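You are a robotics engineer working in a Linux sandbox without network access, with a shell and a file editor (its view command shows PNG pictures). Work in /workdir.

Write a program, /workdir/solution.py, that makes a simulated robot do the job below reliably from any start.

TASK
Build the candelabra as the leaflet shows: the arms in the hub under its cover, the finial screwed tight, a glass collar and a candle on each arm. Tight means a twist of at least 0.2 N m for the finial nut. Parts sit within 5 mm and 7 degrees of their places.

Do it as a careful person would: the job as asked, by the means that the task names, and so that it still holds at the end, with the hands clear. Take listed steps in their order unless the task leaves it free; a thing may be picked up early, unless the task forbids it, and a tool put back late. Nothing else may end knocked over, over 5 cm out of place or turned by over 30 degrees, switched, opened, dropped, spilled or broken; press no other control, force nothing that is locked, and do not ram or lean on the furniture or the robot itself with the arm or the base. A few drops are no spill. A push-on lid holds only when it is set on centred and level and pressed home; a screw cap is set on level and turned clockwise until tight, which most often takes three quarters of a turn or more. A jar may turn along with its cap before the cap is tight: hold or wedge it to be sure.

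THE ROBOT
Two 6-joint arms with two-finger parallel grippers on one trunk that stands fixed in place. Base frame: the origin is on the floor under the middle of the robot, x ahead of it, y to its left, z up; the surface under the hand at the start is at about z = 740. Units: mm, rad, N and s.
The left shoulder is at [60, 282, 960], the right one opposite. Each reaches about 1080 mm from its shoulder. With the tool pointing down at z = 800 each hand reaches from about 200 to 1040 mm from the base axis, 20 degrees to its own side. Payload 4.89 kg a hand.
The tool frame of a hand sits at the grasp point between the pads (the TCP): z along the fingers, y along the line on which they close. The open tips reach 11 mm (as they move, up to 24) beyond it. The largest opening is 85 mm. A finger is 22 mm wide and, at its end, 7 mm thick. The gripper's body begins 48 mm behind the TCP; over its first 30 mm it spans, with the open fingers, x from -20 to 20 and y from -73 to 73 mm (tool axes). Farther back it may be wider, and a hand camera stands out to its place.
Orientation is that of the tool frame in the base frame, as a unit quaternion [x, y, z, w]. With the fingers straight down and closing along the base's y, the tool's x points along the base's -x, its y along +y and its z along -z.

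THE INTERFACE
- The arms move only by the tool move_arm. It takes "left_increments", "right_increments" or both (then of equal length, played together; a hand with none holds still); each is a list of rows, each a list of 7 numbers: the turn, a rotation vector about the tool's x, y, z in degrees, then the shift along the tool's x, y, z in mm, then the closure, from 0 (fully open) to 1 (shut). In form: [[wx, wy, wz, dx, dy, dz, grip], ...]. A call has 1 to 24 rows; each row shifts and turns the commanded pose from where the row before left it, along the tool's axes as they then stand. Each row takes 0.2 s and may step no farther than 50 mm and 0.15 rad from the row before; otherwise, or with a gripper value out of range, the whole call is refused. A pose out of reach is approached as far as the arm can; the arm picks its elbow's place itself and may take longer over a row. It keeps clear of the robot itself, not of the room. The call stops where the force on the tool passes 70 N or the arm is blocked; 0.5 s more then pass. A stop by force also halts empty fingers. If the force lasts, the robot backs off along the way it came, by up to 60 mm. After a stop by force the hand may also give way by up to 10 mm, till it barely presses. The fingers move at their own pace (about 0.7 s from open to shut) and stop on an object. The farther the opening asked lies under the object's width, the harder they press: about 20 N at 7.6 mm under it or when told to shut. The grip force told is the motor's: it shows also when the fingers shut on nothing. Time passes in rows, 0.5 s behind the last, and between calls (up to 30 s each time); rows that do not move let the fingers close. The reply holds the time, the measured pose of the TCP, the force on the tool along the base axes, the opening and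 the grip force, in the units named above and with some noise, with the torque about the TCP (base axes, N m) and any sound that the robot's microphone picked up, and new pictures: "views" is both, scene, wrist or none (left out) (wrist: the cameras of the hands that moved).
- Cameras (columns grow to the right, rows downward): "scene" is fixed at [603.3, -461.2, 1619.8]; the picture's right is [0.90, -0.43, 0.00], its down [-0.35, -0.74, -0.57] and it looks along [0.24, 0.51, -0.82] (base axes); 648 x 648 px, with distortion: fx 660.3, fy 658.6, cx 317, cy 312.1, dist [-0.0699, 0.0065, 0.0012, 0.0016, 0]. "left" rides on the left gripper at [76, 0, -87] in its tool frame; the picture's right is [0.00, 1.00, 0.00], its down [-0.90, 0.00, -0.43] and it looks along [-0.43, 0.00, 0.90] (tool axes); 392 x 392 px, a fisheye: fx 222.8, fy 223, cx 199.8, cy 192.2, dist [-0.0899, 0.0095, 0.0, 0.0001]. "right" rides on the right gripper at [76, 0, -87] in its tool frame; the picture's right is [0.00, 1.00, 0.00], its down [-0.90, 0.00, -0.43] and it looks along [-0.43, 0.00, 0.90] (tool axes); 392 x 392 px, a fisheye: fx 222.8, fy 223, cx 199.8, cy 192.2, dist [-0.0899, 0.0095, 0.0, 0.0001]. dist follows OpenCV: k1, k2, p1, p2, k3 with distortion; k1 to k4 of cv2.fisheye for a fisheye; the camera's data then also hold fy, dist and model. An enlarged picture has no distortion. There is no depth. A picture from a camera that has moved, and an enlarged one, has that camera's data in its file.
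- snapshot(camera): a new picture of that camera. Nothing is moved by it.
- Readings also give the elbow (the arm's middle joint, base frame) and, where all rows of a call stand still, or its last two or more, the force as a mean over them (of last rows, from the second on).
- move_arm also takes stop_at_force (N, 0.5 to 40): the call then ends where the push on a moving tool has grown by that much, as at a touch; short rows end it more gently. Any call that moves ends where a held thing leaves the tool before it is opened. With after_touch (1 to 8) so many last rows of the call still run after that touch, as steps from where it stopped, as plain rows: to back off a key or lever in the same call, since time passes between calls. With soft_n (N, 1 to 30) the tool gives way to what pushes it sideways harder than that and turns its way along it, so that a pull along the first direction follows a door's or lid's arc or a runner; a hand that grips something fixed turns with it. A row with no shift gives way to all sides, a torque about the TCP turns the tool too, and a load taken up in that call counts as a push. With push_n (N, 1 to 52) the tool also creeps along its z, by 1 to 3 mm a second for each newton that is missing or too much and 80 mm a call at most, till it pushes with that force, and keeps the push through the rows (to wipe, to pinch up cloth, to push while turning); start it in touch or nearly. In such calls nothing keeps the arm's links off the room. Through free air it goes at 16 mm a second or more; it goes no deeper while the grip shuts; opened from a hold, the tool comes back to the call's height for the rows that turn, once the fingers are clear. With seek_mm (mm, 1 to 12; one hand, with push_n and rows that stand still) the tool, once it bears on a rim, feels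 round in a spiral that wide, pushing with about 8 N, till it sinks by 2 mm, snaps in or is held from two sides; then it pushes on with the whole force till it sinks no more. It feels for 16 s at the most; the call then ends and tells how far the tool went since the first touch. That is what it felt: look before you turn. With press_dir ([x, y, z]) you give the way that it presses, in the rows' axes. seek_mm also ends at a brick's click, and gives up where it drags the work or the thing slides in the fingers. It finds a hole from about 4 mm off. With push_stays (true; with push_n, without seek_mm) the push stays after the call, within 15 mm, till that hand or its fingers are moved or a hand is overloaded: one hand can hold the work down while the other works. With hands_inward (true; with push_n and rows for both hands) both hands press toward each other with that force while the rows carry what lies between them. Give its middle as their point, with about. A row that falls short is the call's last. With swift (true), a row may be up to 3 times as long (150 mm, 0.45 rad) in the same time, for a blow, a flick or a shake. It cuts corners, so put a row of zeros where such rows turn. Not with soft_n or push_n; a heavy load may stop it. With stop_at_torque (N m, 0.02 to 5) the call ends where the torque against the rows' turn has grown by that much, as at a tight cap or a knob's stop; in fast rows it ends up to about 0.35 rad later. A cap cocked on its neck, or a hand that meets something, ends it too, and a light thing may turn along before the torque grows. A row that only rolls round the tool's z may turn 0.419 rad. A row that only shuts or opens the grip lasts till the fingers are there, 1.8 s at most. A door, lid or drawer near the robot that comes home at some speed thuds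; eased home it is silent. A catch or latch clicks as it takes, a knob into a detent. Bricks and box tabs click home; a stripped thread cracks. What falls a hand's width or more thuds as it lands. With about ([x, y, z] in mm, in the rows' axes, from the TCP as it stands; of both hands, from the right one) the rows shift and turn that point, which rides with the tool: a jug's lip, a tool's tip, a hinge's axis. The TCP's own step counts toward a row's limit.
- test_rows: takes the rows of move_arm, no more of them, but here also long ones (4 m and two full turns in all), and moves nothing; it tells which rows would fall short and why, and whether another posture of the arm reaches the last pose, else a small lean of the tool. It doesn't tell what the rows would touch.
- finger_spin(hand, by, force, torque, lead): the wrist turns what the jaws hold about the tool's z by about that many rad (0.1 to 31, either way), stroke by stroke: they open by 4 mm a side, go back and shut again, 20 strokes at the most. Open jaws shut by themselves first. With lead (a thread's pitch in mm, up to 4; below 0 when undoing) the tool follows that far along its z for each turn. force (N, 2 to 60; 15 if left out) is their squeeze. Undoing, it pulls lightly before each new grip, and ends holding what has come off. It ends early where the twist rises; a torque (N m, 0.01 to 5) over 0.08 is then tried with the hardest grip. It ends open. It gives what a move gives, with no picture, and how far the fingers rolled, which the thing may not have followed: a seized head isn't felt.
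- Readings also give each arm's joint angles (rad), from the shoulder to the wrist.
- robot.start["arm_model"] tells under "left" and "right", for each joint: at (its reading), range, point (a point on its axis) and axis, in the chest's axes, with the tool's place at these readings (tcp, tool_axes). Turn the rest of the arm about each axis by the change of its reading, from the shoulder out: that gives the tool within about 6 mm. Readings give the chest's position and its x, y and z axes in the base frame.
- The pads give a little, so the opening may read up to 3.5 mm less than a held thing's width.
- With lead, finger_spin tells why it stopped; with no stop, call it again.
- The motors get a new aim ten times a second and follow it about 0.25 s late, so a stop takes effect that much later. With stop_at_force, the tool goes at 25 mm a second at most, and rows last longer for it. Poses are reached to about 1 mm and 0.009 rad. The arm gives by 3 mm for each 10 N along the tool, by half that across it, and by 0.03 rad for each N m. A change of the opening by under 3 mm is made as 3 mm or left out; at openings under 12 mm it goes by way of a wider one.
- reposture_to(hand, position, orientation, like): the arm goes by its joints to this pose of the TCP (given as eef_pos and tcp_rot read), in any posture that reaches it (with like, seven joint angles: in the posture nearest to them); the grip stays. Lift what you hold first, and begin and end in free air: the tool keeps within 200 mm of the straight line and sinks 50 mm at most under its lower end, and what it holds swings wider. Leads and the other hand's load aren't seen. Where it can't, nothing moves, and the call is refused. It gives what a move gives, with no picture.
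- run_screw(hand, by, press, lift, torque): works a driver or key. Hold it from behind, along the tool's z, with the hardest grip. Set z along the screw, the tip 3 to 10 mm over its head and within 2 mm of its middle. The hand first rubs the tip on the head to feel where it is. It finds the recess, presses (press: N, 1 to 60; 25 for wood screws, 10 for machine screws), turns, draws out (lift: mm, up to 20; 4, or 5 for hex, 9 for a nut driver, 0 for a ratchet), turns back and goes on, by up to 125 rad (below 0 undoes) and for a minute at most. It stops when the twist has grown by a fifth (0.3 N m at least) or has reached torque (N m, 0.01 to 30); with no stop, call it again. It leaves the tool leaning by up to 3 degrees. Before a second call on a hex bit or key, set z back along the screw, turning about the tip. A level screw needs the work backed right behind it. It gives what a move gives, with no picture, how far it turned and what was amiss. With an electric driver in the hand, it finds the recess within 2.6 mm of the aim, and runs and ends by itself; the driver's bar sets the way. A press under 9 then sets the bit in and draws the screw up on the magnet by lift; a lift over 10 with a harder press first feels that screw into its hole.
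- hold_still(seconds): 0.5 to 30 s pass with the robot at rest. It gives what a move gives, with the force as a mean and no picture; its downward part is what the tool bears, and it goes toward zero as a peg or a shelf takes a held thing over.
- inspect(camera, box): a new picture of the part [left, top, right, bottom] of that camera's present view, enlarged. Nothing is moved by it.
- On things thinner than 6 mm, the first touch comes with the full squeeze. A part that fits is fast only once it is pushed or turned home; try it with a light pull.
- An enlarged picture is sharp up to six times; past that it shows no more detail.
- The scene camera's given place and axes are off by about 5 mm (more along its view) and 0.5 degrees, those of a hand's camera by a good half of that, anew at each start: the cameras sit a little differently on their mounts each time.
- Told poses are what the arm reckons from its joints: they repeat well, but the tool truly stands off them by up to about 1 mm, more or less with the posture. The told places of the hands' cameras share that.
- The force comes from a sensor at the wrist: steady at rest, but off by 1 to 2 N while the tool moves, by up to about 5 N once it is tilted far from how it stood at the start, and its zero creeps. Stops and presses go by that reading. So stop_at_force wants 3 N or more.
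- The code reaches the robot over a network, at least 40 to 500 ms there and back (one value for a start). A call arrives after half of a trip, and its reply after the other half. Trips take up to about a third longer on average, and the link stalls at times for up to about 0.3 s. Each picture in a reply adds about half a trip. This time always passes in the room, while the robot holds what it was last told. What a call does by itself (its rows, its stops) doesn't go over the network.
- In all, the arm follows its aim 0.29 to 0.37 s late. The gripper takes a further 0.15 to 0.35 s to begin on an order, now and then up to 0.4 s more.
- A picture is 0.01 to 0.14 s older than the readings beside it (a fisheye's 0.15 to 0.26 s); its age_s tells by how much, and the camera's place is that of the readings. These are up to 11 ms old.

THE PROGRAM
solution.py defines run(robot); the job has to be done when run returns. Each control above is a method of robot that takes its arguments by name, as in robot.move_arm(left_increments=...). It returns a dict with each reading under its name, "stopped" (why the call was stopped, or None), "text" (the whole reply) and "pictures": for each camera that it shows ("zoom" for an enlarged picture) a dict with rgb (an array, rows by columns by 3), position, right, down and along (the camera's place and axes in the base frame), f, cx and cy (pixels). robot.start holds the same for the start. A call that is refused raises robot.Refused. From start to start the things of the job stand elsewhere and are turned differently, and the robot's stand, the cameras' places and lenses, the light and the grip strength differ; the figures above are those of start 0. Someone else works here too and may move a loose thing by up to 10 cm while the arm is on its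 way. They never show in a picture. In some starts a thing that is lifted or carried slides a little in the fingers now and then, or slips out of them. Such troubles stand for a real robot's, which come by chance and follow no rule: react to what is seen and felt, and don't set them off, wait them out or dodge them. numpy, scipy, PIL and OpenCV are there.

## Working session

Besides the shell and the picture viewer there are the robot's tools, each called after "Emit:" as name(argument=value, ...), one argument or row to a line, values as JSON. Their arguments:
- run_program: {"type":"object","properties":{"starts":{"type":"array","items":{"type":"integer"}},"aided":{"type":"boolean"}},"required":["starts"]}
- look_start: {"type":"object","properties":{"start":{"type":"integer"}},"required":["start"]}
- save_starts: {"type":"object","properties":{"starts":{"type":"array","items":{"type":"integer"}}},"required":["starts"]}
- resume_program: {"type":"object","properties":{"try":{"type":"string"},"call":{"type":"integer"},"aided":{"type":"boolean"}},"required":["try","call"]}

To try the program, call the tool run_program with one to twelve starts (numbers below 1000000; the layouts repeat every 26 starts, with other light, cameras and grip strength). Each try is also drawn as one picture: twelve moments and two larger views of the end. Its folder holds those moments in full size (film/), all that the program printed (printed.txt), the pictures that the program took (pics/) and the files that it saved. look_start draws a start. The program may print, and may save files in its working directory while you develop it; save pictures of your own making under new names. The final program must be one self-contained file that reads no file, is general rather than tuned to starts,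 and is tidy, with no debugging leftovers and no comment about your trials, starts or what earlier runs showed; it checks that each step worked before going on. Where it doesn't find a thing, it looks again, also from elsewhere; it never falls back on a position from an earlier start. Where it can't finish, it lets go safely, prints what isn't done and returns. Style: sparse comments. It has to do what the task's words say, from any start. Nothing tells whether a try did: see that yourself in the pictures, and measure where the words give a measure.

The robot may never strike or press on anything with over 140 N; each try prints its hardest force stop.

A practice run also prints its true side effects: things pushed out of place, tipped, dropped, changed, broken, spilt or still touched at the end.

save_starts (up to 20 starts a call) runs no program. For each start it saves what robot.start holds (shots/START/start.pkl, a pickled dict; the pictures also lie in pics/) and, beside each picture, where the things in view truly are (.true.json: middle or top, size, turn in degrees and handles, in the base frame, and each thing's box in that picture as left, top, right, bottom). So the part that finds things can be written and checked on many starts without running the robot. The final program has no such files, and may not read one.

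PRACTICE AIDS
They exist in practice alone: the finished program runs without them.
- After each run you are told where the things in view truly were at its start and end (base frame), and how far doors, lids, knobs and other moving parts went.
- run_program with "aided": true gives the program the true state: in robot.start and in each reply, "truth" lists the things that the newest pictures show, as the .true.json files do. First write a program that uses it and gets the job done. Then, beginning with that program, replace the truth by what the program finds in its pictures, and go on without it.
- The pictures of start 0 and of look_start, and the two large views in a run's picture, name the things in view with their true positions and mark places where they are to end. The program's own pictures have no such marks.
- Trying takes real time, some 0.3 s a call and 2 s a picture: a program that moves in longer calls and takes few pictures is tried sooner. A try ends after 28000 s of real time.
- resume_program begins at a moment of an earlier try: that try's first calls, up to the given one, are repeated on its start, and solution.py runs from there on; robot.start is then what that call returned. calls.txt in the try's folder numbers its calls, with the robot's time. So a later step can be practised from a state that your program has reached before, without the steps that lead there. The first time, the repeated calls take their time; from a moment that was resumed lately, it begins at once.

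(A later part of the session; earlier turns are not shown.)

```bash
cd /workdir; cat dev/env.py; cat dev/f_rig.py
```

```text
import sys,glob,pickle,time,json,os
sys.path.insert(0,'/workdir/dev')
for _f in sorted(glob.glob('/workdir/dev/[a-j]_*.py'))+['/workdir/dev/z_debug.py']: exec(compile(open(_f).read(),_f,'exec'))
from mont import mont
Rig.note=lambda self,*a: print(*[_fmt(x) for x in a])
class _R:
    class Refused(Exception): pass
def rundir(run): return run if isinstance(run,str) and '/' in run else glob.glob(f'/workdir/runs/{run}*')[0]
@functools.lru_cache(None)
def records(run):
    out={}
    with open(rundir(run)+'/views.pkl','rb') as f:
        while True:
            try: r=pickle.load(f)
            except EOFError: return out
            r['dir']=rundir(run); out[r['state']['count']]=r
_first=None
def builder(state):
    global _first
    if _first is None:
        r=_R(); r.start=pickle.load(open('/workdir/shots/0/start.pkl','rb')); _first=Builder(r)
    b=copy.copy(_first); b.hands=[copy.copy(h) for h in b.hands]; b.hands[0].other,b.hands[1].other=b.hands[::-1]
    _restore(b,state); return b
def pic_of(r):
    fs=sorted(glob.glob(r['dir']+'/pics/*_zoom.png'),key=lambda f:int(os.path.basename(f).split('_')[0]))
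    k=sorted(records(r['dir'])).index(r['state']['count'])
    return cv2.imread(fs[k])[...,::-1].copy()
def view_of(r):
    b=builder(r['state']); h=b.hands[HANDS.index(r['hand'])]
    return View(dict(r,rgb=pic_of(r)),r['camera']).behind(h.body()[:1]+h.other.body())
def draw(view,items,scale=1,crop=None):
    im=cv2.resize(view.rgb[...,::-1],None,fx=scale,fy=scale,interpolation=cv2.INTER_CUBIC)
    U=[]
    for shape,T in items:
        P,N,w,o,_=view.edges(shape,T)
        uv=(view.project(P)[0]+.5)*scale-.5; U.append(uv)
        for u,oo in zip(uv,o): cv2.circle(im,(int(round(u[0])),int(round(u[1]))),1,(0,255,0) if oo else (255,255,0),-1)
    if crop and len(np.concatenate(U)):
        U=np.concatenate(U); c=(U.min(0)+U.max(0))/2; r=(U.max(0)-U.min(0)).max()/2*crop+5
        im=cv2.getRectSubPix(im,(int(2*r),int(2*r)),tuple(c))
    return im
def show(run,counts,out='/workdir/m1.png',cols=3,size=440,model=True,crop=None):
    R=records(run); ims=[]
    for c in counts:
        v=view_of(R[c]); b=builder(R[c]['state'])
        im=draw(v,[(t.shape,t.T) for t in b.things if t.name in ORDER and model]); cv2.putText(im,str(c),(5,25),0,.8,(0,0,255),2); ims.append(im)
    mont(ims,out,cols,size)
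def replay_examine(run,counts,name):
    R=records(run); b=builder(R[counts[0]]['state']); V=[view_of(R[c]) for c in counts]; b.truth=R[counts[-1]]['truth']
    P=V[0].eye+0; ray=unit(V[0].rays(V[0].size/2))
    thing=min([t for t in b.things if t.name==name],key=lambda t:norm(np.cross(t.middle-P,ray)))
    it=iter([V[:2],V[2:3],V[3:]]); b.look_around=lambda *a,**k: next(it); b.grip=lambda *a:None
    return b,thing,V,b.examine(thing)
def survey_of(run):
    """the first survey of a run without logs, from its pictures"""
    fs=sorted(glob.glob(rundir(run)+'/pics/*_zoom.png'))[:18]; b=builder(dict(count=0,table=None,things=[],built=[],hands=[])); V=[]
    def load(f):
        j=json.load(open(f[:-4]+'.json')); j['rgb']=cv2.imread(f)[...,::-1].copy()
        R=Rotation.from_matrix(np.c_[j['right'],j['down'],j['along']]).as_matrix()
        return j,pose(R,j['position'])@inv(MOUNT)
    for hand,part in zip(b.hands,(fs[:8],fs[8:])):
        it=iter(part); hand.mount=MOUNT; hand.opening=85.1; hand.other.T=hand.other.home
        def call(control,**k):
            j,hand.T=load(next(it)); return {'pictures':{'zoom':j}}
        b.call=call; b.keep=lambda *a:None; hand.T=load(part[0])[1]
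        b.calibrate(hand); V+=[b.picture(hand,np.array([800,0,740.]),375) for _ in part[2:]]
    b.table=table_corners(V)
    return b,V


# ---------------------------------------------------------------- moving and looking

BOLD, WARY, CARRYING = range(3)


class Trouble(Exception):
    """Something went otherwise than planned; the step is taken up again from a new look."""


class Hand:
    def __init__(self, name, start):
        self.name, self.chain = name, Chain(name, start)
        self.lens = {key: start['pictures'][name][key] for key in ('f', 'fy', 'cx', 'cy', 'dist')}
        self.mount, self.closure, self.stalls = MOUNT, 0.0, 0
        self.load = self.grasp = self.other = None
        self.home = pose(DOWN, (560, self.chain.side * 470, 1080))
        self.read(start)

    def read(self, reply):
        if self.name + '_eef_pos' in reply:
            get = lambda key: np.array(reply[f'{self.name}_{key}'], float)
            self.T = pose(Rotation.from_quat(get('tcp_rot')).as_matrix(), get('eef_pos'))
            self.opening, self.force, self.torque = float(get('opening')), get('wrist_force'), get('ft_torque')
            if self.load:
                self.load.T = self.T @ inv(self.grasp.tool)

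    @property
    def joints(self):
        return self.chain.inverse(self.T)[0]

    def body(self, T=None, opening=None):
        T, opening = (self.T, self.opening) if T is None else (T, opening)
        balls = self.chain.balls(self.chain.inverse(T)[0])
        return [Thing(gripper(round(opening)), T)] + [Thing(Ball(), pose(p=p)) for p in balls]

    def strain(self, tools, margin=0.05):
        """How awkward the tool poses are: infinite out of reach."""
        slack = self.chain.inverse(tools)[1]
        cost = 3 * np.maximum(1 - slack, 0) ** 2 + (angle(tools[..., :3, 2], -EZ) / 40) ** 2
        return np.where(slack < margin, np.inf, cost)


def least_gaps(P, wanted, things):
    gaps = P[..., 2] - TABLE
    low, high = P.min((0, 1)), P.max((0, 1))
    for thing in things:
        middle, reach = thing.middle, thing.shape.reach + np.max(wanted) + 25
        if norm(np.clip(middle, low, high) - middle) < reach:
            near = np.sum((P - middle) ** 2, -1) < reach ** 2
            if near.any():
                gaps[near] = np.minimum(gaps[near], thing.distance(P[near]))
    return np.minimum((gaps - wanted).min(1), 25)


def room(hand, tools, opening, things):
    """The gap that the arm keeps to the table and the things at each of the tool poses."""
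    claw, (q, slack) = gripper(round(opening)), hand.chain.inverse(tools)
    gaps = np.minimum(least_gaps(apply(tools, claw.skin), claw.room, things),
                      least_gaps(hand.chain.balls(q), Ball.reach + 5, things))
    return np.where(slack < 0, -99, gaps)


def back(T, distance):
    return moved(T, -np.asarray(distance, float)[..., None] * T[..., :3, 2])


def above(T, distance):
    return moved(T, np.asarray(distance, float)[..., None] * EZ)


class Rig:
    """The two hands among the things on the table."""

    def __init__(self, robot):
        self.robot, self.table, self.things, self.ghosts = robot, None, [], []
        self.hands = left, right = [Hand(name, robot.start) for name in HANDS]
        left.other, right.other = right, left

    def call(self, control, **arguments):
        try:
            reply = getattr(self.robot, control)(**arguments)
        except self.robot.Refused as refusal:
            raise Trouble(f'{control} was refused: {refusal}')
        self.trace(control, arguments, reply)  #D
        for hand in self.hands:
            hand.read(reply)
            if hand.load and hand.opening < max(hand.grasp.width - 9, 3):
                thing, hand.load, thing.lost = hand.load, None, True
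                raise Trouble(f'the {thing.name} slipped out of the fingers')
        return reply

    def rest(self, seconds=0.5):
        self.call('hold_still', seconds=seconds)

    def follow(self, hand, path, **options):
        """Takes the tool through the poses, and tells why it stopped if it did."""
        for first in range(0, len(path), 24):
            poses = np.concatenate([hand.T[None], path[first:first + 24]])
            poses = np.concatenate([poses[:1], line(*poses[:2], 48, 0.145), poses[2:]])
            steps = inv(poses[:-1]) @ poses[1:]
            turns = np.degrees(Rotation.from_matrix(steps[:, :3, :3]).as_rotvec())
            rows = np.c_[turns, steps[:, :3, 3], np.full(len(steps), hand.closure)].tolist()
            for part in (rows[:-24], rows[-24:]):
                stopped = part and self.call('move_arm', **{hand.name + '_increments': part}, **options)['stopped']
                if stopped:
                    return stopped
        return None

    def glide(self, hand, T, step=25.0):
        self.go(hand, line(hand.T, T, step, 0.1))

    def go(self, hand, path):
        stopped = self.follow(hand, path)
        if stopped or norm(hand.T[:3, 3] - path[-1, :3, 3]) > 8:
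            self.rest(1.0)
            if stopped or norm(hand.T[:3, 3] - path[-1, :3, 3]) > 8:
                hand.stalls += 1
                raise Trouble(f'the {hand.name} arm did not get there: {stopped}')

    def feel(self, hand, T, force, step):
        """Goes straight toward the pose, and tells whether something stopped it."""
        return bool(self.follow(hand, line(hand.T, T, step, 0.05), stop_at_force=force))

    def grip(self, hand, opening):
        hand.closure = float(np.clip(1 - opening / 85, 0, 1))
        if abs(hand.opening - opening) > 2:
            self.call('move_arm', **{hand.name + '_increments': [[0, 0, 0, 0, 0, 0, hand.closure]]})

    def obstacles(self, hand):
        """What the hand has to keep off. The ghosts stand where a part may have been left on the candelabra."""
        things = [thing for thing in self.things if thing is not hand.load and not thing.lost]
        return things + hand.other.body() + ([] if hand.load else self.ghosts)

    def clearance(self, hand, tools, things):
        gaps = room(hand, tools, hand.opening, things)
        if hand.load:
            gaps = np.minimum(gaps, least_gaps(apply(tools @ inv(hand.grasp.tool), hand.load.shape.skin), 0, things))
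        return gaps

    def detours(self, hand, goal, care):
        """The stops of ways to the goal: none, then ever higher, then nearer the shoulder, then to all sides."""
        heights = np.arange(max(min(hand.T[2, 3], goal[2, 3]) + 30, 890) + 50 * hand.stalls, 1180, 40)
        raised = [[above(T, max(height - T[2, 3], 0)) for T in (hand.T, goal)] for height in heights]
        if care == CARRYING and (brink := self.table[0, 0] + 120 - hand.load.middle[0]) > 20:
            yield from ([moved(first, min(brink, 80) * EX), last] for first, last in raised[:2])
        if not hand.stalls:
            yield []
        for inward, stops in itertools.product([0] if care == CARRYING else [0, 70, 160], raised):
            yield [moved(T, inward * unit((hand.chain.base - T[:3, 3]) * [1, 1, 0])) for T in stops]
        for shifts in () if care else np.random.default_rng(hand.stalls).normal((-30, 0, 70), 90, (60, 2, 3)):
            yield [moved(T, shift) for T, shift in zip((hand.T, goal), shifts)]

    def route(self, hand, goal):
        """Tool poses of a clear way to the goal, or None; if it can, high over the things and not off the table."""
        things, ends, skin = self.obstacles(hand), np.array([hand.T, goal]), gripper(round(hand.opening)).skin[::5]
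        if hand.load:
            skin = np.r_[skin, apply(inv(hand.grasp.tool), hand.load.shape.skin[::5])]
        gaps, lows = np.maximum(self.clearance(hand, ends, things) - 1, -2), apply(ends, skin)[..., 2].min(1)
        for care in (CARRYING, WARY, BOLD)[not hand.load:]:
            point = apply(inv(hand.T), hand.load.middle) if care == CARRYING else None
            for stops in self.detours(hand, goal, care):
                q, slack = hand.chain.inverse(np.array([hand.T, *stops, goal]))
                if slack[1:].min() < 0:
                    continue
                tools = hand.chain.tour(q, 0.3, point)
                away = tools[:, None, :3, 3] - ends[:, :3, 3]
                floor = np.minimum((lows - 12 + 0.7 * norm(away[..., :2])).min(1), TALLEST)
                if care and (apply(tools, skin)[..., 2].min(1) < floor).any():
                    continue
                if point is not None and np.abs(np.diff(hand.chain.inverse(tools)[0], axis=0)).max(initial=0) > 8:
                    continue
                wanted = np.minimum((gaps + 0.12 * bool(care) * norm(away)).min(1), 15)
                if (self.clearance(hand, tools, things) >= wanted).all():
                    self.note('route', hand.load.name, care, len(stops), *[f(apply(tools, apply(inv(hand.T), hand.load.middle)), 0) for f in (np.min, np.max)]) if hand.load else 0  #D
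                    return hand.chain.tour(q, 0.45 if hand.load else 1.0, point)
        return None

    def travel(self, hand, goal):
        if norm(goal[:3, 3] - hand.T[:3, 3]) < 1 and norm(turn_between(hand.T, goal)) < 0.01:
            return
        path = self.route(hand, goal)
        if path is None and (goal is hand.home or not hand.other.load):
            if (aside := self.route(hand.other, hand.other.home)) is not None:
                self.go(hand.other, aside)
                path = self.route(hand, goal)
        if path is None:
            raise Trouble(f'there is no clear way for the {hand.name} arm')
        self.go(hand, path)

    def park(self, hand):
        if norm(hand.T[:3, 3] - hand.home[:3, 3]) > 10:
            self.travel(hand, hand.home)

    def picture(self, hand, P, size):
        """An enlarged picture, about so many mm wide, of the point."""
        lens, q = hand.lens, apply(inv(hand.T @ hand.mount), P)
        off = np.radians(angle(q, EZ))
        off *= np.polyval([*lens['dist'][::-1], 1], off ** 2)
        centre = [lens['cx'], lens['cy']] + off * unit(q[:2]) * [lens['f'], lens['fy']]
        half = np.clip(lens['f'] * np.arctan(size / 2 / norm(q)), 33, 150)
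        centre = np.clip(centre, half, 392 - half)
        reply = self.call('inspect', camera=hand.name, box=np.r_[centre - half, centre + half].tolist())
        view = View(reply['pictures']['zoom'], hand.T @ hand.mount).behind(hand.body()[:1] + hand.other.body())
        self.keep(view, hand)  #D
        return view

    def calibrate(self, hand, tool):
        """Finds how the camera sits on the hand from the look of its open pads, and tells whether it could."""
        self.travel(hand, tool)
        self.rest()
        pads, across = pad_shape(hand.opening), np.arange(-9, 10, 3)
        views = [self.picture(hand, apply(hand.T, (0, y, -8)), 60).changed(camera=MOUNT, screens=[]) for y in (45, -45)]
        starts = pose(p=lattice(across, across, (-12, -4, 4, 12)) @ MOUNT[:3, :3].T)
        rough = [fit(pads, start, views, FINE[:4], leash(pads, pose(), 50, 0.05), 2.5) for start in starts]
        T = fit(pads, max(rough, key=lambda T: support(pads, T, views)), views, (*FINE[2:], 0.35, 0.25, 0.25), rounds=3)
        self.note('calibrated', hand.name, support(pads, T, views, 0.3), T[:3, 3], np.degrees(turn_between(pose(), T)))  #D
        if support(pads, T, views, 0.3) > 0.4 and norm(turn_between(pose(), T)) < np.radians(1.8):
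            hand.mount = inv(T) @ MOUNT
        return hand.mount is not MOUNT

    def aim(self, hand, P, size, taken=(), hiding=(), slants=(0, 20, 35, 50), side=None, avoid=()):
        """Brings the camera to where it sees the point well: from the given side, or a side not yet taken."""
        distances = (215, 270) if size < 220 else (300, 360)
        looks = lattice(around(20), slants, [-60, -30, 0, 30, 60, 90, -90, 180], distances)
        R = rot(EZ, looks[:, 0]) @ rot(EY, -looks[:, 1]) @ rot(EZ, looks[:, 2]) @ rot(EY, 8) @ DOWN
        sights = rot(EZ, looks[:, 0]) @ rot(EY, -looks[:, 1]) @ -EZ
        eyes = P - looks[:, 3:] * sights
        tools = pose(R, eyes - R @ hand.mount[:3, 3])
        q = hand.chain.inverse(tools)[0]
        cost = 0.4 * hand.strain(tools) + norm(q - hand.joints) / 90 + looks[:, 3] / 150
        if side is not None:
            cost += (angle(side, -sights) / 12) ** 2
        elif taken:
            cost += sum((np.maximum(65 - angle(eye - P, -sights), 0) / 17) ** 2 for eye in taken)
        else:
            cost += ((looks[:, 1] - 25) / 20) ** 2
        things, blocked = self.obstacles(hand) + list(avoid), []
        probes = P + 0.2 * size * np.r_[np.eye(3), -np.eye(3)[:2], [[0, 0, 0]]]
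        queue = [(cost[k], k, False) for k in np.argsort(cost)[:400] if np.isfinite(cost[k])]
        self.grip(hand, 85)
        while queue and len(blocked) < 5:
            total, k, weighed = heapq.heappop(queue)
            if not weighed:
                hidden = [t.shape.covers(apply(inv(t.T), eyes[k]), apply(inv(t.T), probes)) for t in hiding]
                heapq.heappush(queue, (total + 8 * np.mean(np.any(hidden, 0)), k, True))
            elif all(norm(q[k] - q[j]) > 45 for j in blocked) and self.clearance(hand, tools[k, None], things)[0] >= 20:
                if (path := self.route(hand, tools[k])) is not None:
                    self.go(hand, path)
                    self.rest()
                    return True
                blocked.append(k)
        return False

    def look_around(self, hand, P, size, count, taken=(), hiding=(), **wishes):
        views = []
        if not hand.other.load:
            self.park(hand.other)
        while len(views) < count and self.aim(hand, P, size, [view.eye for view in [*taken, *views]], hiding, **wishes):
            views.append(self.picture(hand, P, size))
        return views
```

```bash
cd /workdir; cat dev/g_look.py
```

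```text
# ---------------------------------------------------------------- keeping track of the parts

PLAIN = {'collar': 0.4, 'cover': 0.38, 'bead': 0.36, 'hub': 0.3, 'candle': 0.38, 'arm': 0.3, 'finial': 0.3,
         'foot': 0.25}
SURE = {'collar': 0.35, 'cover': 0.25, 'bead': 0.33, 'hub': 0.25, 'candle': 0.24, 'arm': 0.22, 'finial': 0.24,
        'foot': 0.2}
SEATED = {'collar': 0.23, 'cover': 0.27, 'bead': 0.22, 'hub': 0.22, 'candle': 0.13, 'arm': 0.15, 'finial': 0.15}


class Scout(Rig):
    def __init__(self, robot):
        super().__init__(robot)
        self.kit, self.built = {shape.name: shape for shape in make_parts() + make_fixtures()}, []

    def others(self, *excepted):
        return [thing for thing in self.things if not thing.lost and thing not in excepted]

    def free_hand(self, P):
        return min(self.hands, key=lambda hand: norm(P - hand.chain.base) + 1e4 * bool(hand.load))

    def survey(self, shift=0.0):
        views = []
        for hand, ys in zip(self.hands, ((620, 420, 220), (-460, -270, -90, 60))):
            stations = pose(rot(EY, -14) @ DOWN, lattice([770 - shift], np.add(ys, shift), [1075]))
            self.grip(hand, 85)
            if hand.mount is MOUNT and not any(self.calibrate(hand, tool) for tool in stations):
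                raise Trouble(f'the {hand.name} camera does not see its fingers')
            for tool in stations:
                self.travel(hand, tool)
                self.rest()
                views += [self.picture(hand, (x, tool[1, 3], BOARD), 375) for x in (690, 900)]
            self.park(hand)
        return views

    def take_stock(self):
        self.things, views = [], self.survey()
        self.table = table_corners(views)
        for names in STOCK:
            missing = self.find(names, views)
            for shift in (60, -35):
                if missing:
                    missing = self.find(missing, self.survey(shift), patience=10)
            if missing:
                raise Trouble(f'the {missing[0]} was not found')

    def find(self, names, views, near=None, doubt=False, patience=5):
        """Adds things of these names that the views show, doubtful ones after a close look. Returns the names left."""
        low, high = self.table + [(-5, 20), (0, -20)]
        if names == ['leaflet']:
            low, high = (1030, -150), (1140, 400)
        elif near is not None:
            low, high = np.maximum(low, near[:2] - 150), np.minimum(high, near[:2] + 150)
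        views = without(views, self.others(), self.table, names == ['finial'])
        names, pool, barred = list(names), [], []
        while names and len(barred) < patience:
            known = self.others()
            for name in dict.fromkeys(names):
                if name == 'arm' or name not in [thing.name for thing in pool]:
                    seeds, tries = holders(name, known), 3 if name in FIXTURES else 10
                    pool += candidates(self.kit[name], views, known, self.table, low, high, seeds, tries, barred)
            pool = [thing for thing in pool if not thing.intrudes(known, 6)]
            if not pool:
                break
            for thing in pool:
                cups = holders('candle', known) if thing.name == 'candle' else []
                housed = any(norm(cup[:3, 3] - thing.T[:3, 3]) < 8 for cup in cups)
                thing.score = rate(thing, views) * (1.7 if housed else 1)
            best = max(pool, key=lambda thing: thing.score)
            pool.remove(best)
            self.note('found', best.name, best.middle, best.score)  #D
            if not doubt and best.score >= PLAIN.get(best.name, 0.12) or best.name in SURE and self.examine(best):
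                self.things.append(best)
                names.remove(best.name)
                views = without(views, [best])
            else:
                barred.append(best)
            pool = [t for t in pool if t.name in names and t.score > 0.15 and norm(t.middle - best.middle) > 25]
        return names

    def sharpen(self, thing, views):
        """Fits the thing closely to the views, past the things that hide some of it."""
        views = [view.behind(thing.near(self.others(thing), 40)) for view in views]
        thing.T = fit(thing.shape, thing.T, views, FINE)
        if angle(thing.T[:3, 2], EZ) < 3 and thing.name != 'arm':
            thing.T = fit(thing.shape, thing.T, views, FINE[2:], standing()[:2])
        return rate(thing, views, 0.45)

    def examine(self, thing):
        """Looks closely at the place of a loose thing. Updates its pose, or tells that it is not there."""
        P, shape, known = thing.middle, thing.shape, self.others(thing)
        hand, views = self.free_hand(P), []
        seeds = [thing.T] + [T for T in holders(thing.name, known) if norm(T[:2, 3] - P[:2]) < 60]
        for count, enough in ((2, 1.3), (1, 0.9)):
            views += self.look_around(hand, P, 2 * shape.reach + 60, count, views, thing.near(known, 150))
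            clean = without(views, [t for t in thing.near(known, 100) if t.name not in BOARDS])
            pool = candidates(shape, clean, known, self.table, P[:2] - 45, P[:2] + 45, seeds, 6,
                              enough=1.5 * SURE[thing.name])
            bare = without(views, thing.near(known, 100), self.table, fixtures=True)
            pool = [t for t in pool if norm(t.middle - P) < 70 and not t.intrudes(known, 6) and rate(t, bare) > 0.05]
            pool = sorted(pool, key=lambda t: -rate(t, clean))[:3]
            if pool and thing.name == 'bead':
                pool = [self.find_bore(hand, pool[0], views, thing.near(known, 150))]
            best = max(pool, key=lambda t: self.sharpen_as(t, thing, views), default=None)
            self.note('examined', thing.name, [(t.middle, angle(t.T[:3, 2], EZ), t.score) for t in pool])  #D
            if best and best.score > enough * SURE[thing.name] * shape.likelihood(best.T):
                thing.T, thing.score = best.T, best.score
                self.compare(thing)  #D
                return True
            if not best or best.score < 0.5 * SURE[thing.name]:
                break
        return False

    def find_bore(self, hand, bead, views, near):
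        """The bead turned to where its bore is. Takes more views till one looks into the bore."""
        for _ in range(4):
            seen = [view.behind(near) for view in views]
            best = max(bores(bead, seen), key=lambda trial: mouth(trial, seen)[0], default=bead)
            plain, slant = mouth(best, seen)
            self.note('bore', angle(best.T[:3, 2], EZ), plain, slant)  #D
            if plain > 0.4 and slant < 40:
                break
            side = best.T[:3, 2] * np.sign(best.T[2, 2]) if plain > 0.4 else None
            views += self.look_around(hand, bead.middle, 110, 1, views, near, slants=(0, 20, 35, 50, 62, 72), side=side)
        return best

    def examine_on(self, thing, place):
        """Looks whether the thing is at its place or on the way down to it, and updates its pose."""
        hand, shape, views = self.free_hand(place.point), thing.shape, []
        goals, heights = place.goals[:8 if thing.name == 'hub' else 1], np.arange(0, min(place.depth, 40) + 4, 4)
        thing.lost, self.ghosts = True, place.ghosts(shape)
        for count in (2, 1, 1):
            P = apply(goals[0], shape.middle)
            views += self.look_around(hand, P, 2 * shape.reach + 70, count, views, self.built)
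            pool = [Thing(shape, above(goal, height)) for goal in goals for height in heights]
            best = max(pool, key=lambda trial: self.sharpen(trial, views))
            self.note('examined on', thing.name, best.T[:3, 3] - place.point, angle(best.T[:3, 2], EZ), best.score)  #D
            if best.score > SEATED[thing.name]:
                thing.T, thing.lost = best.T, False
            if not 0.55 < best.score / SEATED[thing.name] < 1.4:
                break
        return not thing.lost

    def sharpen_as(self, trial, thing, views):
        was, thing.lost = thing.lost, True
        score = self.sharpen(trial, views)
        thing.lost = was
        return score

    def recover(self, thing):
        """Finds a thing that is not where it was: nearby first, then anywhere on the table."""
        thing.lost, P = True, np.r_[np.clip(thing.middle[:2], *self.table), BOARD]
        if self.find([thing.name], self.look_around(self.free_hand(P), P, 340, 3), P, doubt=True):
            if all(self.find([thing.name], self.survey(shift), doubt=True, patience=8) for shift in (0, 60)):
                raise Trouble(f'the {thing.name} was not found again')
        self.things.remove(thing)
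        return self.things[-1]

    def aligned(self, view, anchors, screens):
        """The view with its camera shifted so that the anchors are where they are known to be."""
        group, seen = Group(anchors), view.behind(screens)
        D = nudged(group, pose(), seen, 0.01)
        score = support(group, D, [seen], 0.45)
        self.note('aligned', [a.name for a in anchors], D[:3, 3], score)  #D
        if score > 0.2 and norm(apply(D, group.middle) - group.middle) < 2.5:
            return view.changed(camera=inv(D) @ view.camera)
        return view

    def riders(self, seat):
        return [seat] + [rider for thing in self.built if thing.seat is seat for rider in self.riders(thing)]

    def track(self, anchors, views, follow=True):
        """Tells whether the first anchor is about where it was; `follow` updates it and the parts that it bears."""
        group, seat = Group(anchors), anchors[0]
        tilt = 0.6 if seat.name == 'arm' and len(views) > 1 else 0.1
        turns = {'foot': 0.02, 'hub': (tilt, tilt, 4), 'arm': (tilt, tilt, 2)}[seat.name]
        ties = leash(group, pose(), (3, 3, 50), turns) + [tie_point(seat.T[:3, 3], EZ, seat.T[:3, 3], 0.2)]
        D = fit(group, pose(), views, (3,) + FINE, ties)
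        score = support(group, D, views, 0.45)
        self.note('tracked', seat.name, follow, apply(D, group.middle) - group.middle, np.degrees(turn_between(pose(), D)), score)  #D
        there = score > (0.17 if len(views) < 2 else 0.145)
        for thing in self.riders(seat) if there and follow else ():
            thing.T = D @ thing.T
        return there

    def load_view(self, hand, thing):
        return self.picture(hand, thing.middle, 2 * thing.shape.reach + 30).behind(thing.near(self.others(thing), 40))

    def settle_load(self, hand, T, views):
        shape, turns = hand.load.shape, (0.4, 5, 0.4) if hand.grasp.width < 15 else (1.5, 5, 1.5)
        T = fit(shape, T, views, (3,) + FINE, leash(shape, T, 2, turns, hand.T[:3, :3]))
        return support(shape, T, views, 0.45), T

    def check_load(self, hand, view):
        """Tells from one view whether the part sits in the fingers as it did, and if so makes its pose more exact."""
        thing, shape = hand.load, hand.load.shape
        T = nudged(shape, thing.T, view)
        score, shift = support(shape, T, [view], 0.45), norm(T[:3, 3] - thing.T[:3, 3])
        firm = shift < 2.2 and score > max(0.8 * SURE[thing.name], 0.8 * self.settle_load(hand, thing.T, [view])[0])
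        self.note('load', thing.name, firm, score, self.settle_load(hand, thing.T, [view])[0], (T[:3, 3] - thing.T[:3, 3]) @ hand.T[:3, :3])  #D
        if firm:
            self.regrasp(hand, T)
        return firm

    def measure_load(self, hand, views):
        """Finds from two views how the part sits in the fingers, where it may have slid."""
        thing, shape, axes = hand.load, hand.load.shape, hand.T[:3, :3]
        score, T = self.settle_load(hand, thing.T, views)
        if score < 1.6 * SURE[thing.name]:
            slides = [moved(turned(thing.T, turn * axes[:, 1], apply(hand.T, (0, 0, 10))), axes @ [x, 0, z])
                      for turn in (0, 0.1, -0.1, 0.22, -0.22, 0.4, -0.4, 0.6, -0.6)
                      for x in (0, 5, -5) for z in (0, 5, 11, -5)]
            slides.sort(key=lambda slid: -support(shape, slid, views, 2.0))
            best = max((self.settle_load(hand, slid, views) for slid in slides[:5]), key=lambda pair: pair[0])
            if best[0] > 1.2 * score:
                score, T = best
        self.note('measured', thing.name, score, (apply(T, shape.middle) - thing.middle) @ axes, np.degrees(turn_between(thing.T, T)) @ axes)  #D
        if score < 0.7 * SURE[thing.name]:
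            raise Trouble(f'the {thing.name} is not seen in the fingers')
        self.regrasp(hand, T)
        self.compare(thing)  #D

    def regrasp(self, hand, T):
        hand.load.T, hand.grasp = T, hand.grasp._replace(tool=inv(T) @ hand.T)

    def locate_work(self, hand):
        """Finds the candelabra as far as it is built, where it was or nearby."""
        foot, arms = self.built[0], [thing for thing in self.built if thing.name == 'arm']
        for wide in (False, True):
            if wide:
                views = self.look_around(hand, foot.middle, 380, 3)
                P, loose = foot.middle[:2], self.others(*self.built)
                clean = without(views, loose, self.table)
                pool = candidates(foot.shape, clean, loose, self.table, P - 150, P + 150, tries=4)
                if not pool:
                    break
                shift = (max(pool, key=lambda t: rate(t, views)).middle - foot.middle) * [1, 1, 0]
                turns = [turned(pose(p=shift), np.radians(a) * EZ, foot.middle + shift)
                         for a in around(4 if self.built[2:] else 360)]
                self.shift_work(max(turns, key=lambda D: support(Group(self.built[2:] or self.built), D, views, 2.0)))
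            group = Group(self.built)
            views = self.look_around(hand, foot.middle + 25 * EZ, 250 if arms else 200, 2)
            views = [view.behind(foot.near(self.others(*self.built), 60)) for view in views]
            ties = leash(group, pose(), (9, 9, 1), (0.02, 0.02, 5))
            D = fit(group, pose(), views, (4, 3) + FINE, ties)
            self.note('work', apply(D, foot.middle), np.degrees(turn_between(pose(), D)), support(group, D, views, 0.45))  #D
            if support(group, D, views, 0.45) > (0.13 if wide else 0.19):
                self.shift_work(D)
                seen = [self.track([arm], [view.behind(t for t in self.built if t is not arm) for view in views])
                        for arm in arms]
                if wide or all(seen):
                    return
        raise Trouble('the candelabra was not found')

    def shift_work(self, D):
        for thing in self.built:
            thing.T = D @ thing.T
```

```bash
cd /workdir; cat dev/i_job.py
```

```text
# ---------------------------------------------------------------- building

ORDER = ['foot', 'bead', 'hub'] + ['arm'] * 3 + ['cover', 'finial'] + ['collar'] * 3 + ['candle'] * 3
STACK = dict(zip(('bead', 'hub', 'cover', 'finial'), np.cumsum([SEAT, BEAD_HEIGHT, HUB_HEIGHT, COVER_HEIGHT])))
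THREAD, PITCH, TIGHT, ENOUGH = 8.0, 1.25, 0.32, 0.25
LEAD = PITCH / 2 / np.pi
SAG, LONG = 2.0, ('arm', 'candle')
DEMANDS = ((1.5, 50), (0, 50), (0, 68), (-1.3, 68))


class Mover(Scout):
    """Takes parts up, passes them on and sets them down."""

    @property
    def carrier(self):
        return next((hand for hand in self.hands if hand.load), None)

    def withdraw(self, hand):
        """Draws the hand out from among the things: upward with a load, else along its fingers."""
        if not hand.load and hand.closure > 0.99:
            self.grip(hand, hand.opening + 12)
        things = self.obstacles(hand)
        path = (above if hand.load else back)(hand.T, np.arange(0, 160, 5.0))
        path = path[:max(1, np.argmax(np.r_[hand.chain.inverse(path)[1] < 0, True]))]
        clear = np.argmax(np.r_[self.clearance(hand, path, things)[:-1] > 16, True])
        if clear:
            self.feel(hand, path[clear], 22, 5)

    def close_on(self, hand, thing, grasp):
        tool = thing.T @ grasp.tool
        self.glide(hand, back(tool, 22))
        if self.feel(hand, tool, 6, 3) and norm(hand.T[:3, 3] - tool[:3, 3]) > 2:
            raise Trouble(f'the fingers met something on the way to the {thing.name}')
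        self.grip(hand, 0)
        self.note('gripped', thing.name, hand.opening, hand.force, self.last[hand.name + '_grip_force'])  #D
        if not -5 < hand.opening - grasp.width < 3:
            raise Trouble(f'the fingers did not close well on the {thing.name}')
        hand.load, hand.grasp = thing, grasp._replace(tool=inv(thing.T) @ hand.T, kind='held')

    def take(self, thing, hand, grasp, opening):
        self.note('take', thing.name, hand.name, grasp[1:], opening, angle((thing.T @ grasp.tool)[:3, 2], -EZ), angle(grasp.tool[:3, 2], -EZ))  #D
        self.tried, self.ghosts = self.tried + [thing.T @ grasp.tool], []
        self.park(hand.other)
        self.grip(hand, opening)
        self.travel(hand, back(thing.T @ grasp.tool, APPROACH[-1]))
        self.rest()
        view = self.picture(hand, thing.middle, 2 * thing.shape.reach + 40).behind(thing.near(self.others(thing), 40))
        T = fit(thing.shape, thing.T, [view], FINE, leash(thing.shape, thing.T, (1.5, 1.5, 0.4), 1.0))
        self.note('recheck', apply(T, thing.shape.middle) - thing.middle, support(thing.shape, T, [view], 0.45))  #D
        if support(thing.shape, T, [view], 0.45) < 0.6 * SURE[thing.name]:
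            raise Trouble(f'the {thing.name} is not where it was')
        thing.T, self.attitude = T, T[:3, :3]
        self.close_on(hand, thing, grasp)
        self.withdraw(hand)
        if self.clearance(hand, hand.T[None], self.obstacles(hand))[0] < 3:
            raise Trouble(f'the {thing.name} does not come free')
        return hand

    def let_go(self, hand, opening):
        hand.load = None
        self.grip(hand, opening)
        self.glide(hand, back(hand.T, APPROACH[-1]))

    def put_down(self, hand, goal, opening):
        self.note('put down', hand.load.name, goal[:3, 3])  #D
        self.travel(hand, above(goal @ hand.grasp.tool, 25))
        if not self.feel(hand, above(goal @ hand.grasp.tool, 4), 4, 4):
            self.feel(hand, above(goal @ hand.grasp.tool, -5), 3, 0.8)
        self.note('down', hand.load.T[:3, 3], hand.force)  #D
        hand.load.T = moved(goal, (hand.load.T[:3, 3] - goal[:3, 3]) * [1, 1, 0])
        self.let_go(hand, opening)

    def lay_aside(self, hand):
        """Puts the held part on a free place of the table, if it can in the way that it lay before."""
        planner = Planner(self, hand.load, None, 0.0)
        for R in (self.attitude, *rot(EX, [0, 90, -90]), None):
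            if setting := planner.aside(hand, hand.grasp, R):
                return self.put_down(hand, *setting[:2])

    def hand_over(self, giver, meeting, grasp):
        taker, thing = giver.other, giver.load
        self.note('hand over', giver.name, meeting[:3, 3], grasp[1:])  #D
        self.travel(giver, meeting @ giver.grasp.tool)
        self.grip(taker, grasp.width + PASSING)
        self.travel(taker, back(thing.T @ grasp.tool, APPROACH[-1]))
        self.rest()
        views = [self.load_view(hand, thing) for hand in (giver, taker)]
        self.measure_load(giver, views)
        self.regrasp(giver, nudged(thing.shape, thing.T, views[1]))
        way_in = back(thing.T @ grasp.tool, APPROACH)
        if self.clearance(taker, way_in, giver.body(giver.T, giver.grasp.width)).min() < -1:
            raise Trouble(f'the {thing.name} has slid in the fingers')
        self.close_on(taker, thing, grasp)
        self.let_go(giver, giver.grasp.width + PASSING)
        self.park(giver)
        return taker

    def clear_off(self):
        """Sets down what is held, and takes the hands away."""
        for hand in self.hands:
            with contextlib.suppress(Trouble):
                if hand.load:
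                    self.lay_aside(hand)
            with contextlib.suppress(Trouble):
                if hand.load:
                    self.feel(hand, above(hand.T, TABLE - hand.load.skin[:, 2].min()), 4, 4)
                    self.let_go(hand, hand.opening + 15)
                self.withdraw(hand)
                self.park(hand)


class Builder(Mover):
    """Goes through the leaflet's steps."""

    def build(self):
        self.persist(self.take_stock, 4)
        self.built.append(next(thing for thing in self.things if thing.name == 'foot'))
        self.persist(self.bring_foot)
        self.checkpoint()  #D
        self.assemble()

    def assemble(self):
        for reviews in range(3):
            while self.missing():
                self.persist(self.add_part)
                self.checkpoint()  #D
            if reviews < 2:
                self.persist(self.review)
            if not self.missing():
                return

    def made(self, name):
        return [thing for thing in self.built if thing.name == name]

    def missing(self):
        return [name for k, name in enumerate(ORDER) if ORDER[:k].count(name) >= len(self.made(name))]

    def persist(self, step, attempts=10):
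        self.tried = []
        for hand in self.hands:
            hand.stalls = 0
        for attempt in range(attempts):
            try:
                for hand in self.hands if attempt else ():
                    self.withdraw(hand)
                if self.carrier and attempt % 3 == 2:
                    self.lay_aside(self.carrier)
                return step()
            except (Trouble, ValueError) as trouble:
                print(f'Trying again, as {trouble}.')
                self.note('TROUBLE', str(trouble))  #D
                self.halt(trouble)  #D
                last = trouble
        raise last

    def bring_foot(self):
        """Stands the foot where both hands can work around it."""
        foot, hand = self.built[0], self.carrier
        if not hand and (foot.lost or not self.examine(foot)):
            foot = self.built[0] = self.recover(foot)
        P = lattice(np.arange(self.table[0, 0] + 85, 800, 10), np.arange(-200, 400, 10), [TABLE + 4])
        gaps = np.min([thing.distance(P) for thing in self.others(foot)], 0)
        parts = np.min([norm((P - t.middle)[:, :2]) - t.shape.reach for t in self.others(foot) if t.name in ORDER], 0)
        cost = np.max([norm((P - h.chain.base)[:, :2]) for h in self.hands], 0) / 30 + \
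            (np.maximum(190 - parts, 0) / 30) ** 2 + np.maximum(80 - gaps, 0)
        place = Place('foot', Thing(foot.shape, pose(p=P[np.argmin(cost)] - 4 * EZ)), pose(), 0, SPINS)
        if not hand:
            planner = Planner(self, foot, place)
            if not (plan := planner.pick(foot.T, [planner.direct], self.tried)):
                foot.T = pose(p=[*foot.T[:2, 3], TABLE])
                return
            hand = self.take(foot, *plan)
        if not (setting := Planner(self, foot, place, -1).direct(hand, hand.grasp)):
            self.lay_aside(hand)
            raise Trouble('the foot cannot be set down there')
        self.put_down(hand, *setting[:2])
        self.locate_work(hand)

    def places(self, name):
        """The free places for such a part, the farthest from the hand that is likely to bring it first."""
        if name in STACK:
            return [Place(name, self.built[0], pose(p=STACK[name] * EZ), ROD_TOP - STACK[name], SPINS)]
        if name == 'arm':
            sockets = pose(rot(EZ, around(120))) @ pose(p=(SOCKET_RADIUS, 0, HUB_TOP))
            places = [Place(name, self.made('hub')[0], socket, PEG, pose()[None]) for socket in sockets]
        else:
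            height = PAN if name == 'collar' else CUP_FLOOR
            places = [Place(name, arm, pose(p=(CUP, 0, height)), CUP_RIM - height, SPINS) for arm in self.made('arm')]
        places = [place for place in places if all(norm(place.point - t.T[:3, 3]) > 15 for t in self.made(name))]
        return sorted(places, key=lambda place: -norm(place.point - self.hands[1].chain.base))

    def add_part(self):
        name, count = self.missing()[0], len(self.built)
        for _ in range(5):
            if self.carrier and self.carrier.load.name != name:
                self.lay_aside(self.carrier)
            elif hand := self.carrier or self.fetch(name):
                self.deliver(hand)
            if len(self.built) > count:
                if name == 'finial':
                    self.tighten()
                return
        raise Trouble(f'the {name} did not get to its place')

    def loose(self, name):
        things = [thing for thing in self.things if thing.name == name and thing not in self.built]
        return sorted(things, key=lambda thing: (not thing.lost, -round(thing.skin[:, 2].max() / 15), thing.middle[0]))

    def plan(self, thing, demands):
        for (gap, lean), place in itertools.product(demands, self.places(thing.name)):
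            planner = Planner(self, thing, place, gap)
            ways = planner.direct, planner.by_table, planner.by_hands, planner.by_both
            if plan := planner.pick(thing.T, ways, self.tried, lean):
                return plan
        return None

    def fetch(self, name):
        """Takes up such a part and returns the hand; or None, if one was in its place or had to be freed first."""
        for thing in self.loose(name):
            place = min(self.places(name), key=lambda place: norm(place.point - thing.T[:3, 3]))
            if norm((place.point - thing.T[:3, 3])[:2]) < 40 and thing.T[2, 3] > place.point[2] - 10:
                self.locate_work(self.free_hand(place.point))
                if self.examine_on(thing, place) and place.holds(thing):
                    return self.accept(thing, place)
            elif not thing.lost:
                thing.lost = not self.examine(thing)
            if thing.lost:
                thing = self.recover(thing)
            if plan := self.plan(thing, DEMANDS):
                return self.take(thing, *plan)
        if not any(self.make_way(thing) for thing in self.loose(name)):
            raise Trouble(f'no {name} can be grasped')
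        return None

    def make_way(self, thing):
        """Lays aside a loose part that keeps the hands from the thing. Tells whether there was one."""
        near = [other for other in thing.near(self.others(*self.built), 110) if other.name in ORDER]
        blocker = None
        for other in sorted(near, key=lambda other: other.distance(thing.skin).min()):
            other.lost = True
            if self.plan(thing, DEMANDS[1:2]):
                blocker = other
                break
        for other in near:
            other.lost = False
        if not blocker:
            return False
        if not self.examine(blocker):
            return bool(self.recover(blocker))
        planner = Planner(self, blocker, None, 0.0)
        if plan := planner.pick(blocker.T, [planner.aside], self.tried, 68):
            self.lay_aside(self.take(blocker, *plan))
        return bool(plan)

    def deliver(self, hand):
        thing = hand.load
        for _ in range(3):
            planners = [Planner(self, thing, place, gap) for place in self.places(thing.name) for gap in (1.5, 0, -1.3)]
            for planner in planners:
                if setting := planner.direct(hand, hand.grasp):
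                    return self.set_on(hand, planner.place, *setting[:2])
            for planner in planners:
                if setting := planner.by_table(hand, hand.grasp):
                    return self.put_down(hand, *setting[:2])
                if passing := planner.by_hands(hand, hand.grasp) or planner.by_both(hand, hand.grasp):
                    break
            else:
                break
            hand = self.hand_over(hand, *passing[:2])
        self.lay_aside(hand)
        raise Trouble(f'the {thing.name} cannot be brought to its place in this grasp')

    def set_on(self, hand, place, goal, opening):
        thing, spin, self.ghosts = hand.load, inv(place.seat.T) @ goal, place.ghosts(hand.load.shape)
        self.note('set on', thing.name, hand.name, goal[:3, 3], opening, angle((goal @ hand.grasp.tool)[:3, 2], -EZ))  #D
        self.travel(hand, place.lifted(spin, place.depth + HOVER) @ hand.grasp.tool)
        if not (plain := self.line_up(hand, place)):
            self.line_up_helped(hand, place, spin)
        for attempt in range(3):
            self.glide(hand, place.lifted(spin, place.depth + 6) @ hand.grasp.tool, 15)
            if attempt or not plain or thing.name in LONG:
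                self.line_up_helped(hand, place, spin)
                self.glide(hand, place.lifted(spin, place.depth + 4) @ hand.grasp.tool)
            self.checkpoint('hover', spin=spin, opening=opening)  #D
            if self.lower(hand, place, spin):
                break
            self.feel(hand, above(hand.T, place.depth + 4 - place.height(thing)), 10, 4)
        else:
            raise Trouble(f'the {thing.name} does not go on')
        thing.T = place.lifted(spin, THREAD * (thing.name == 'finial')) @ pose(rot(EY, SAG * (thing.name == 'arm')))
        self.let_go(hand, opening)
        self.confirm(hand, thing)
        self.accept(thing, place)
        self.park(hand.other)

    def accept(self, thing, place):
        thing.seat, self.ghosts = place.seat, []
        self.built.append(thing)

    def anchors(self, hand, place):
        """The built parts by which the place is measured, and the things that hide them."""
        anchors = [place.seat] + [part for part in self.built[-1:] if place.name in STACK and part.name in STACK]
        return anchors, [hand.load] + [part for part in self.built if part not in anchors]

    def line_up(self, hand, place):
        """Measures the held part and its seat with the hand's own camera, and tells whether both are plain to it."""
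        anchors, screens = self.anchors(hand, place)
        self.rest()
        if not self.check_load(hand, self.load_view(hand, hand.load)):
            return False
        view = self.picture(hand, place.point + (place.depth - 10) * EZ, 130)
        return self.track(anchors, [view.behind(screens)], place.name not in LONG)

    def line_up_helped(self, hand, place, spin):
        """Measures the held part against its seat, with the other hand's camera looking on from the side."""
        thing, helper, (anchors, screens) = hand.load, hand.other, self.anchors(hand, place)
        entry, gap = place.point + place.depth * EZ, max(place.height(thing) - place.depth, 0)
        seated, near = place.lifted(spin, np.array([0, place.depth + 6]))
        hiding = hand.body(near @ hand.grasp.tool, hand.opening) + [Thing(thing.shape, near)] + self.built
        swept = [limb for T in back(seated @ hand.grasp.tool, APPROACH[::5]) for limb in hand.body(T, 85)]
        eye = apply(near @ hand.grasp.tool, hand.mount[:3, 3])
        if not self.aim(helper, entry + 3 * EZ, 25, [eye], hiding, (50, 62, 72), avoid=swept):
            return
        views = [self.picture(helper, entry + (5 + 0.7 * gap) * EZ, 110 + 1.5 * gap), self.picture(hand, entry, 150)]
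        for _ in range(2):
            if not self.track(anchors, [view.behind(screens) for view in views]):
                self.locate_work(helper)
                raise Trouble(f'the {place.seat.name} was not where it had been')
            views = [self.aligned(view, anchors, screens) for view in views]
        if gap > 20:
            views[1] = self.load_view(hand, thing)
        self.measure_load(hand, [view.behind(self.built) for view in views])
        tools = place.lifted(spin, np.linspace(0, place.depth + gap, 7)) @ hand.grasp.tool
        if room(hand, tools, hand.opening, self.others(thing)).min() < -3:
            raise Trouble(f'the {thing.name} has slid in the fingers')

    def lower(self, hand, place, spin):
        """Slides the held part down, feeling for the hole if it meets the rim. Tells whether it reached its seat."""
        thing = hand.load
        home = 2.8 + THREAD * (thing.name == 'finial')
        slow = np.arange(-5, 5, 1.0)
        marks = np.unique(np.r_[-7, -6, slow, np.arange(5, place.depth - 5, 4.0), slow + place.depth])[::-1]
        for force in (4, 8, 8):
            path = place.lifted(spin, marks[marks < place.height(thing)]) @ hand.grasp.tool
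            self.follow(hand, path, stop_at_force=force)
            self.note('lowered', place.height(thing), hand.force, hand.torque)  #D
            if place.height(thing) < home:
                return True
            if force > 4 and place.height(thing) > place.depth - 2.5:
                self.call('move_arm', **{hand.name + '_increments': [[0, 0, 0, 0, 0, 0, 1]] * 3}, push_n=8, seek_mm=4,
                          press_dir=(-EZ @ hand.T[:3, :3]).tolist())
                self.note('sought', inv(place.lifted(spin, 0)) @ thing.T[:, 3], self.last['stopped'])  #D
                if place.height(thing) > place.depth - 2.5:
                    break
                hand.grasp = hand.grasp._replace(tool=inv(place.lifted(spin, place.height(thing))) @ hand.T)
                if place.height(thing) < home:
                    return True
        return False

    def confirm(self, hand, thing):
        """Checks that the part, just let go, is where it should be."""
        self.rest()
        view = self.picture(hand, thing.middle, 2 * thing.shape.reach + 50).behind(thing.near(self.built, 100))
        ties = [tie_point(np.zeros(3), axis, thing.T[:3, 3], 0.8) for axis in np.eye(3)]
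        ties += leash(thing.shape, thing.T, 20, 2)
        for T in fit(thing.shape, thing.T, [view], (3,) + FINE, ties), nudged(thing.shape, thing.T, view):
            score, off = support(thing.shape, T, [view], 0.45), T[:3, 3] - thing.T[:3, 3]
            self.note('confirm', thing.name, off, np.degrees(turn_between(thing.T, T)), score)  #D
            if score > SEATED[thing.name] and norm(off) < 2.5:
                break
        else:
            raise Trouble(f'the {thing.name} does not seem to sit in its place')
        if thing.name == 'arm':
            thing.T = turned(thing.T, turn_between(thing.T, T) * EZ, thing.T[:3, 3])
        self.compare(thing)  #D

    def tighten(self):
        """Spins the finial down its thread until the wrist feels the torque. Till then it doesn't count as built."""
        finial, place = self.built.pop(), self.places('finial')[0]
        planner, grasp = Planner(self, finial, place, 0.3), next(g for g in grasps(finial.shape) if g.kind == (6, 0))
        hands = [hand for hand in self.hands if planner.direct(hand, grasp)]
        if not hands:
            raise Trouble('the finial is out of reach')
        hand = min(hands, key=lambda hand: norm(hand.T[:3, 3] - finial.middle))
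        goal, opening, _ = planner.direct(hand, grasp)
        spin, height = inv(place.seat.T) @ goal, np.clip(place.height(finial), 0, THREAD)
        self.park(hand.other)
        self.grip(hand, opening)
        self.travel(hand, back(place.lifted(spin, height) @ grasp.tool, APPROACH[-1]))
        self.rest()
        view = self.picture(hand, finial.middle, 110).behind(self.made('arm') + self.made('hub'))
        if not self.track([place.seat, *self.made('cover'), finial], [view]):
            raise Trouble('the finial is not where it was')
        self.glide(hand, back(place.lifted(spin, height) @ grasp.tool, 25))
        for _ in range(6):
            finial.T = place.lifted(spin, max(height, 0))
            self.feel(hand, pose(hand.T[:3, :3], (finial.T @ grasp.tool)[:3, 3]), 6, 3)
            reply = self.call('finger_spin', hand=hand.name, by=float(np.clip(height / LEAD + 6, 4, 31)), force=25,
                              torque=TIGHT if height > -1 else ENOUGH, lead=PITCH)
            height -= LEAD * abs(reply['fingers rolled'])
            self.note('spin', height, reply['stopped'], hand.T[:3, 3], hand.opening)  #D
            if 'torque' in (reply['stopped'] or ''):
                break
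        else:
            raise Trouble('the finial does not get tight')
        if height > 3:
            self.call('finger_spin', hand=hand.name, by=float((height - THREAD) / LEAD - 3), force=60, lead=-PITCH)
            self.let_go(hand, opening)
            raise Trouble('the finial jammed high on its thread')
        finial.T = place.lifted(spin, 0)
        self.let_go(hand, opening)
        self.confirm(hand, finial)
        self.accept(finial, place)
        self.locate_work(hand)

    def review(self):
        """Looks the finished candelabra over, and takes the parts that don't seem to be on it off the list."""
        views = self.look_around(self.free_hand(self.built[0].middle), self.made('finial')[0].middle, 300, 2)
        for thing in self.made('candle') + self.made('collar'):
            seen = [view.behind([part for part in self.built if part is not thing]) for view in views]
            T = fit(thing.shape, thing.T, seen, FINE, leash(thing.shape, thing.T, 1.5, 1))
            self.note('review', thing.name, T[:3, 3] - thing.T[:3, 3], support(thing.shape, T, seen))  #D
            if support(thing.shape, T, seen) < 0.15 or norm(T[:3, 3] - thing.T[:3, 3]) > 4.5:
                self.built.remove(thing)


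def run(robot):
    builder = Builder(robot)
    try:
        builder.build()
        print('The candelabra is built.')
    except Exception as trouble:
        print(f'Stopped, as {trouble}. Not done: {", ".join(builder.missing()) or "the last look"}.')
    builder.clear_off()
```

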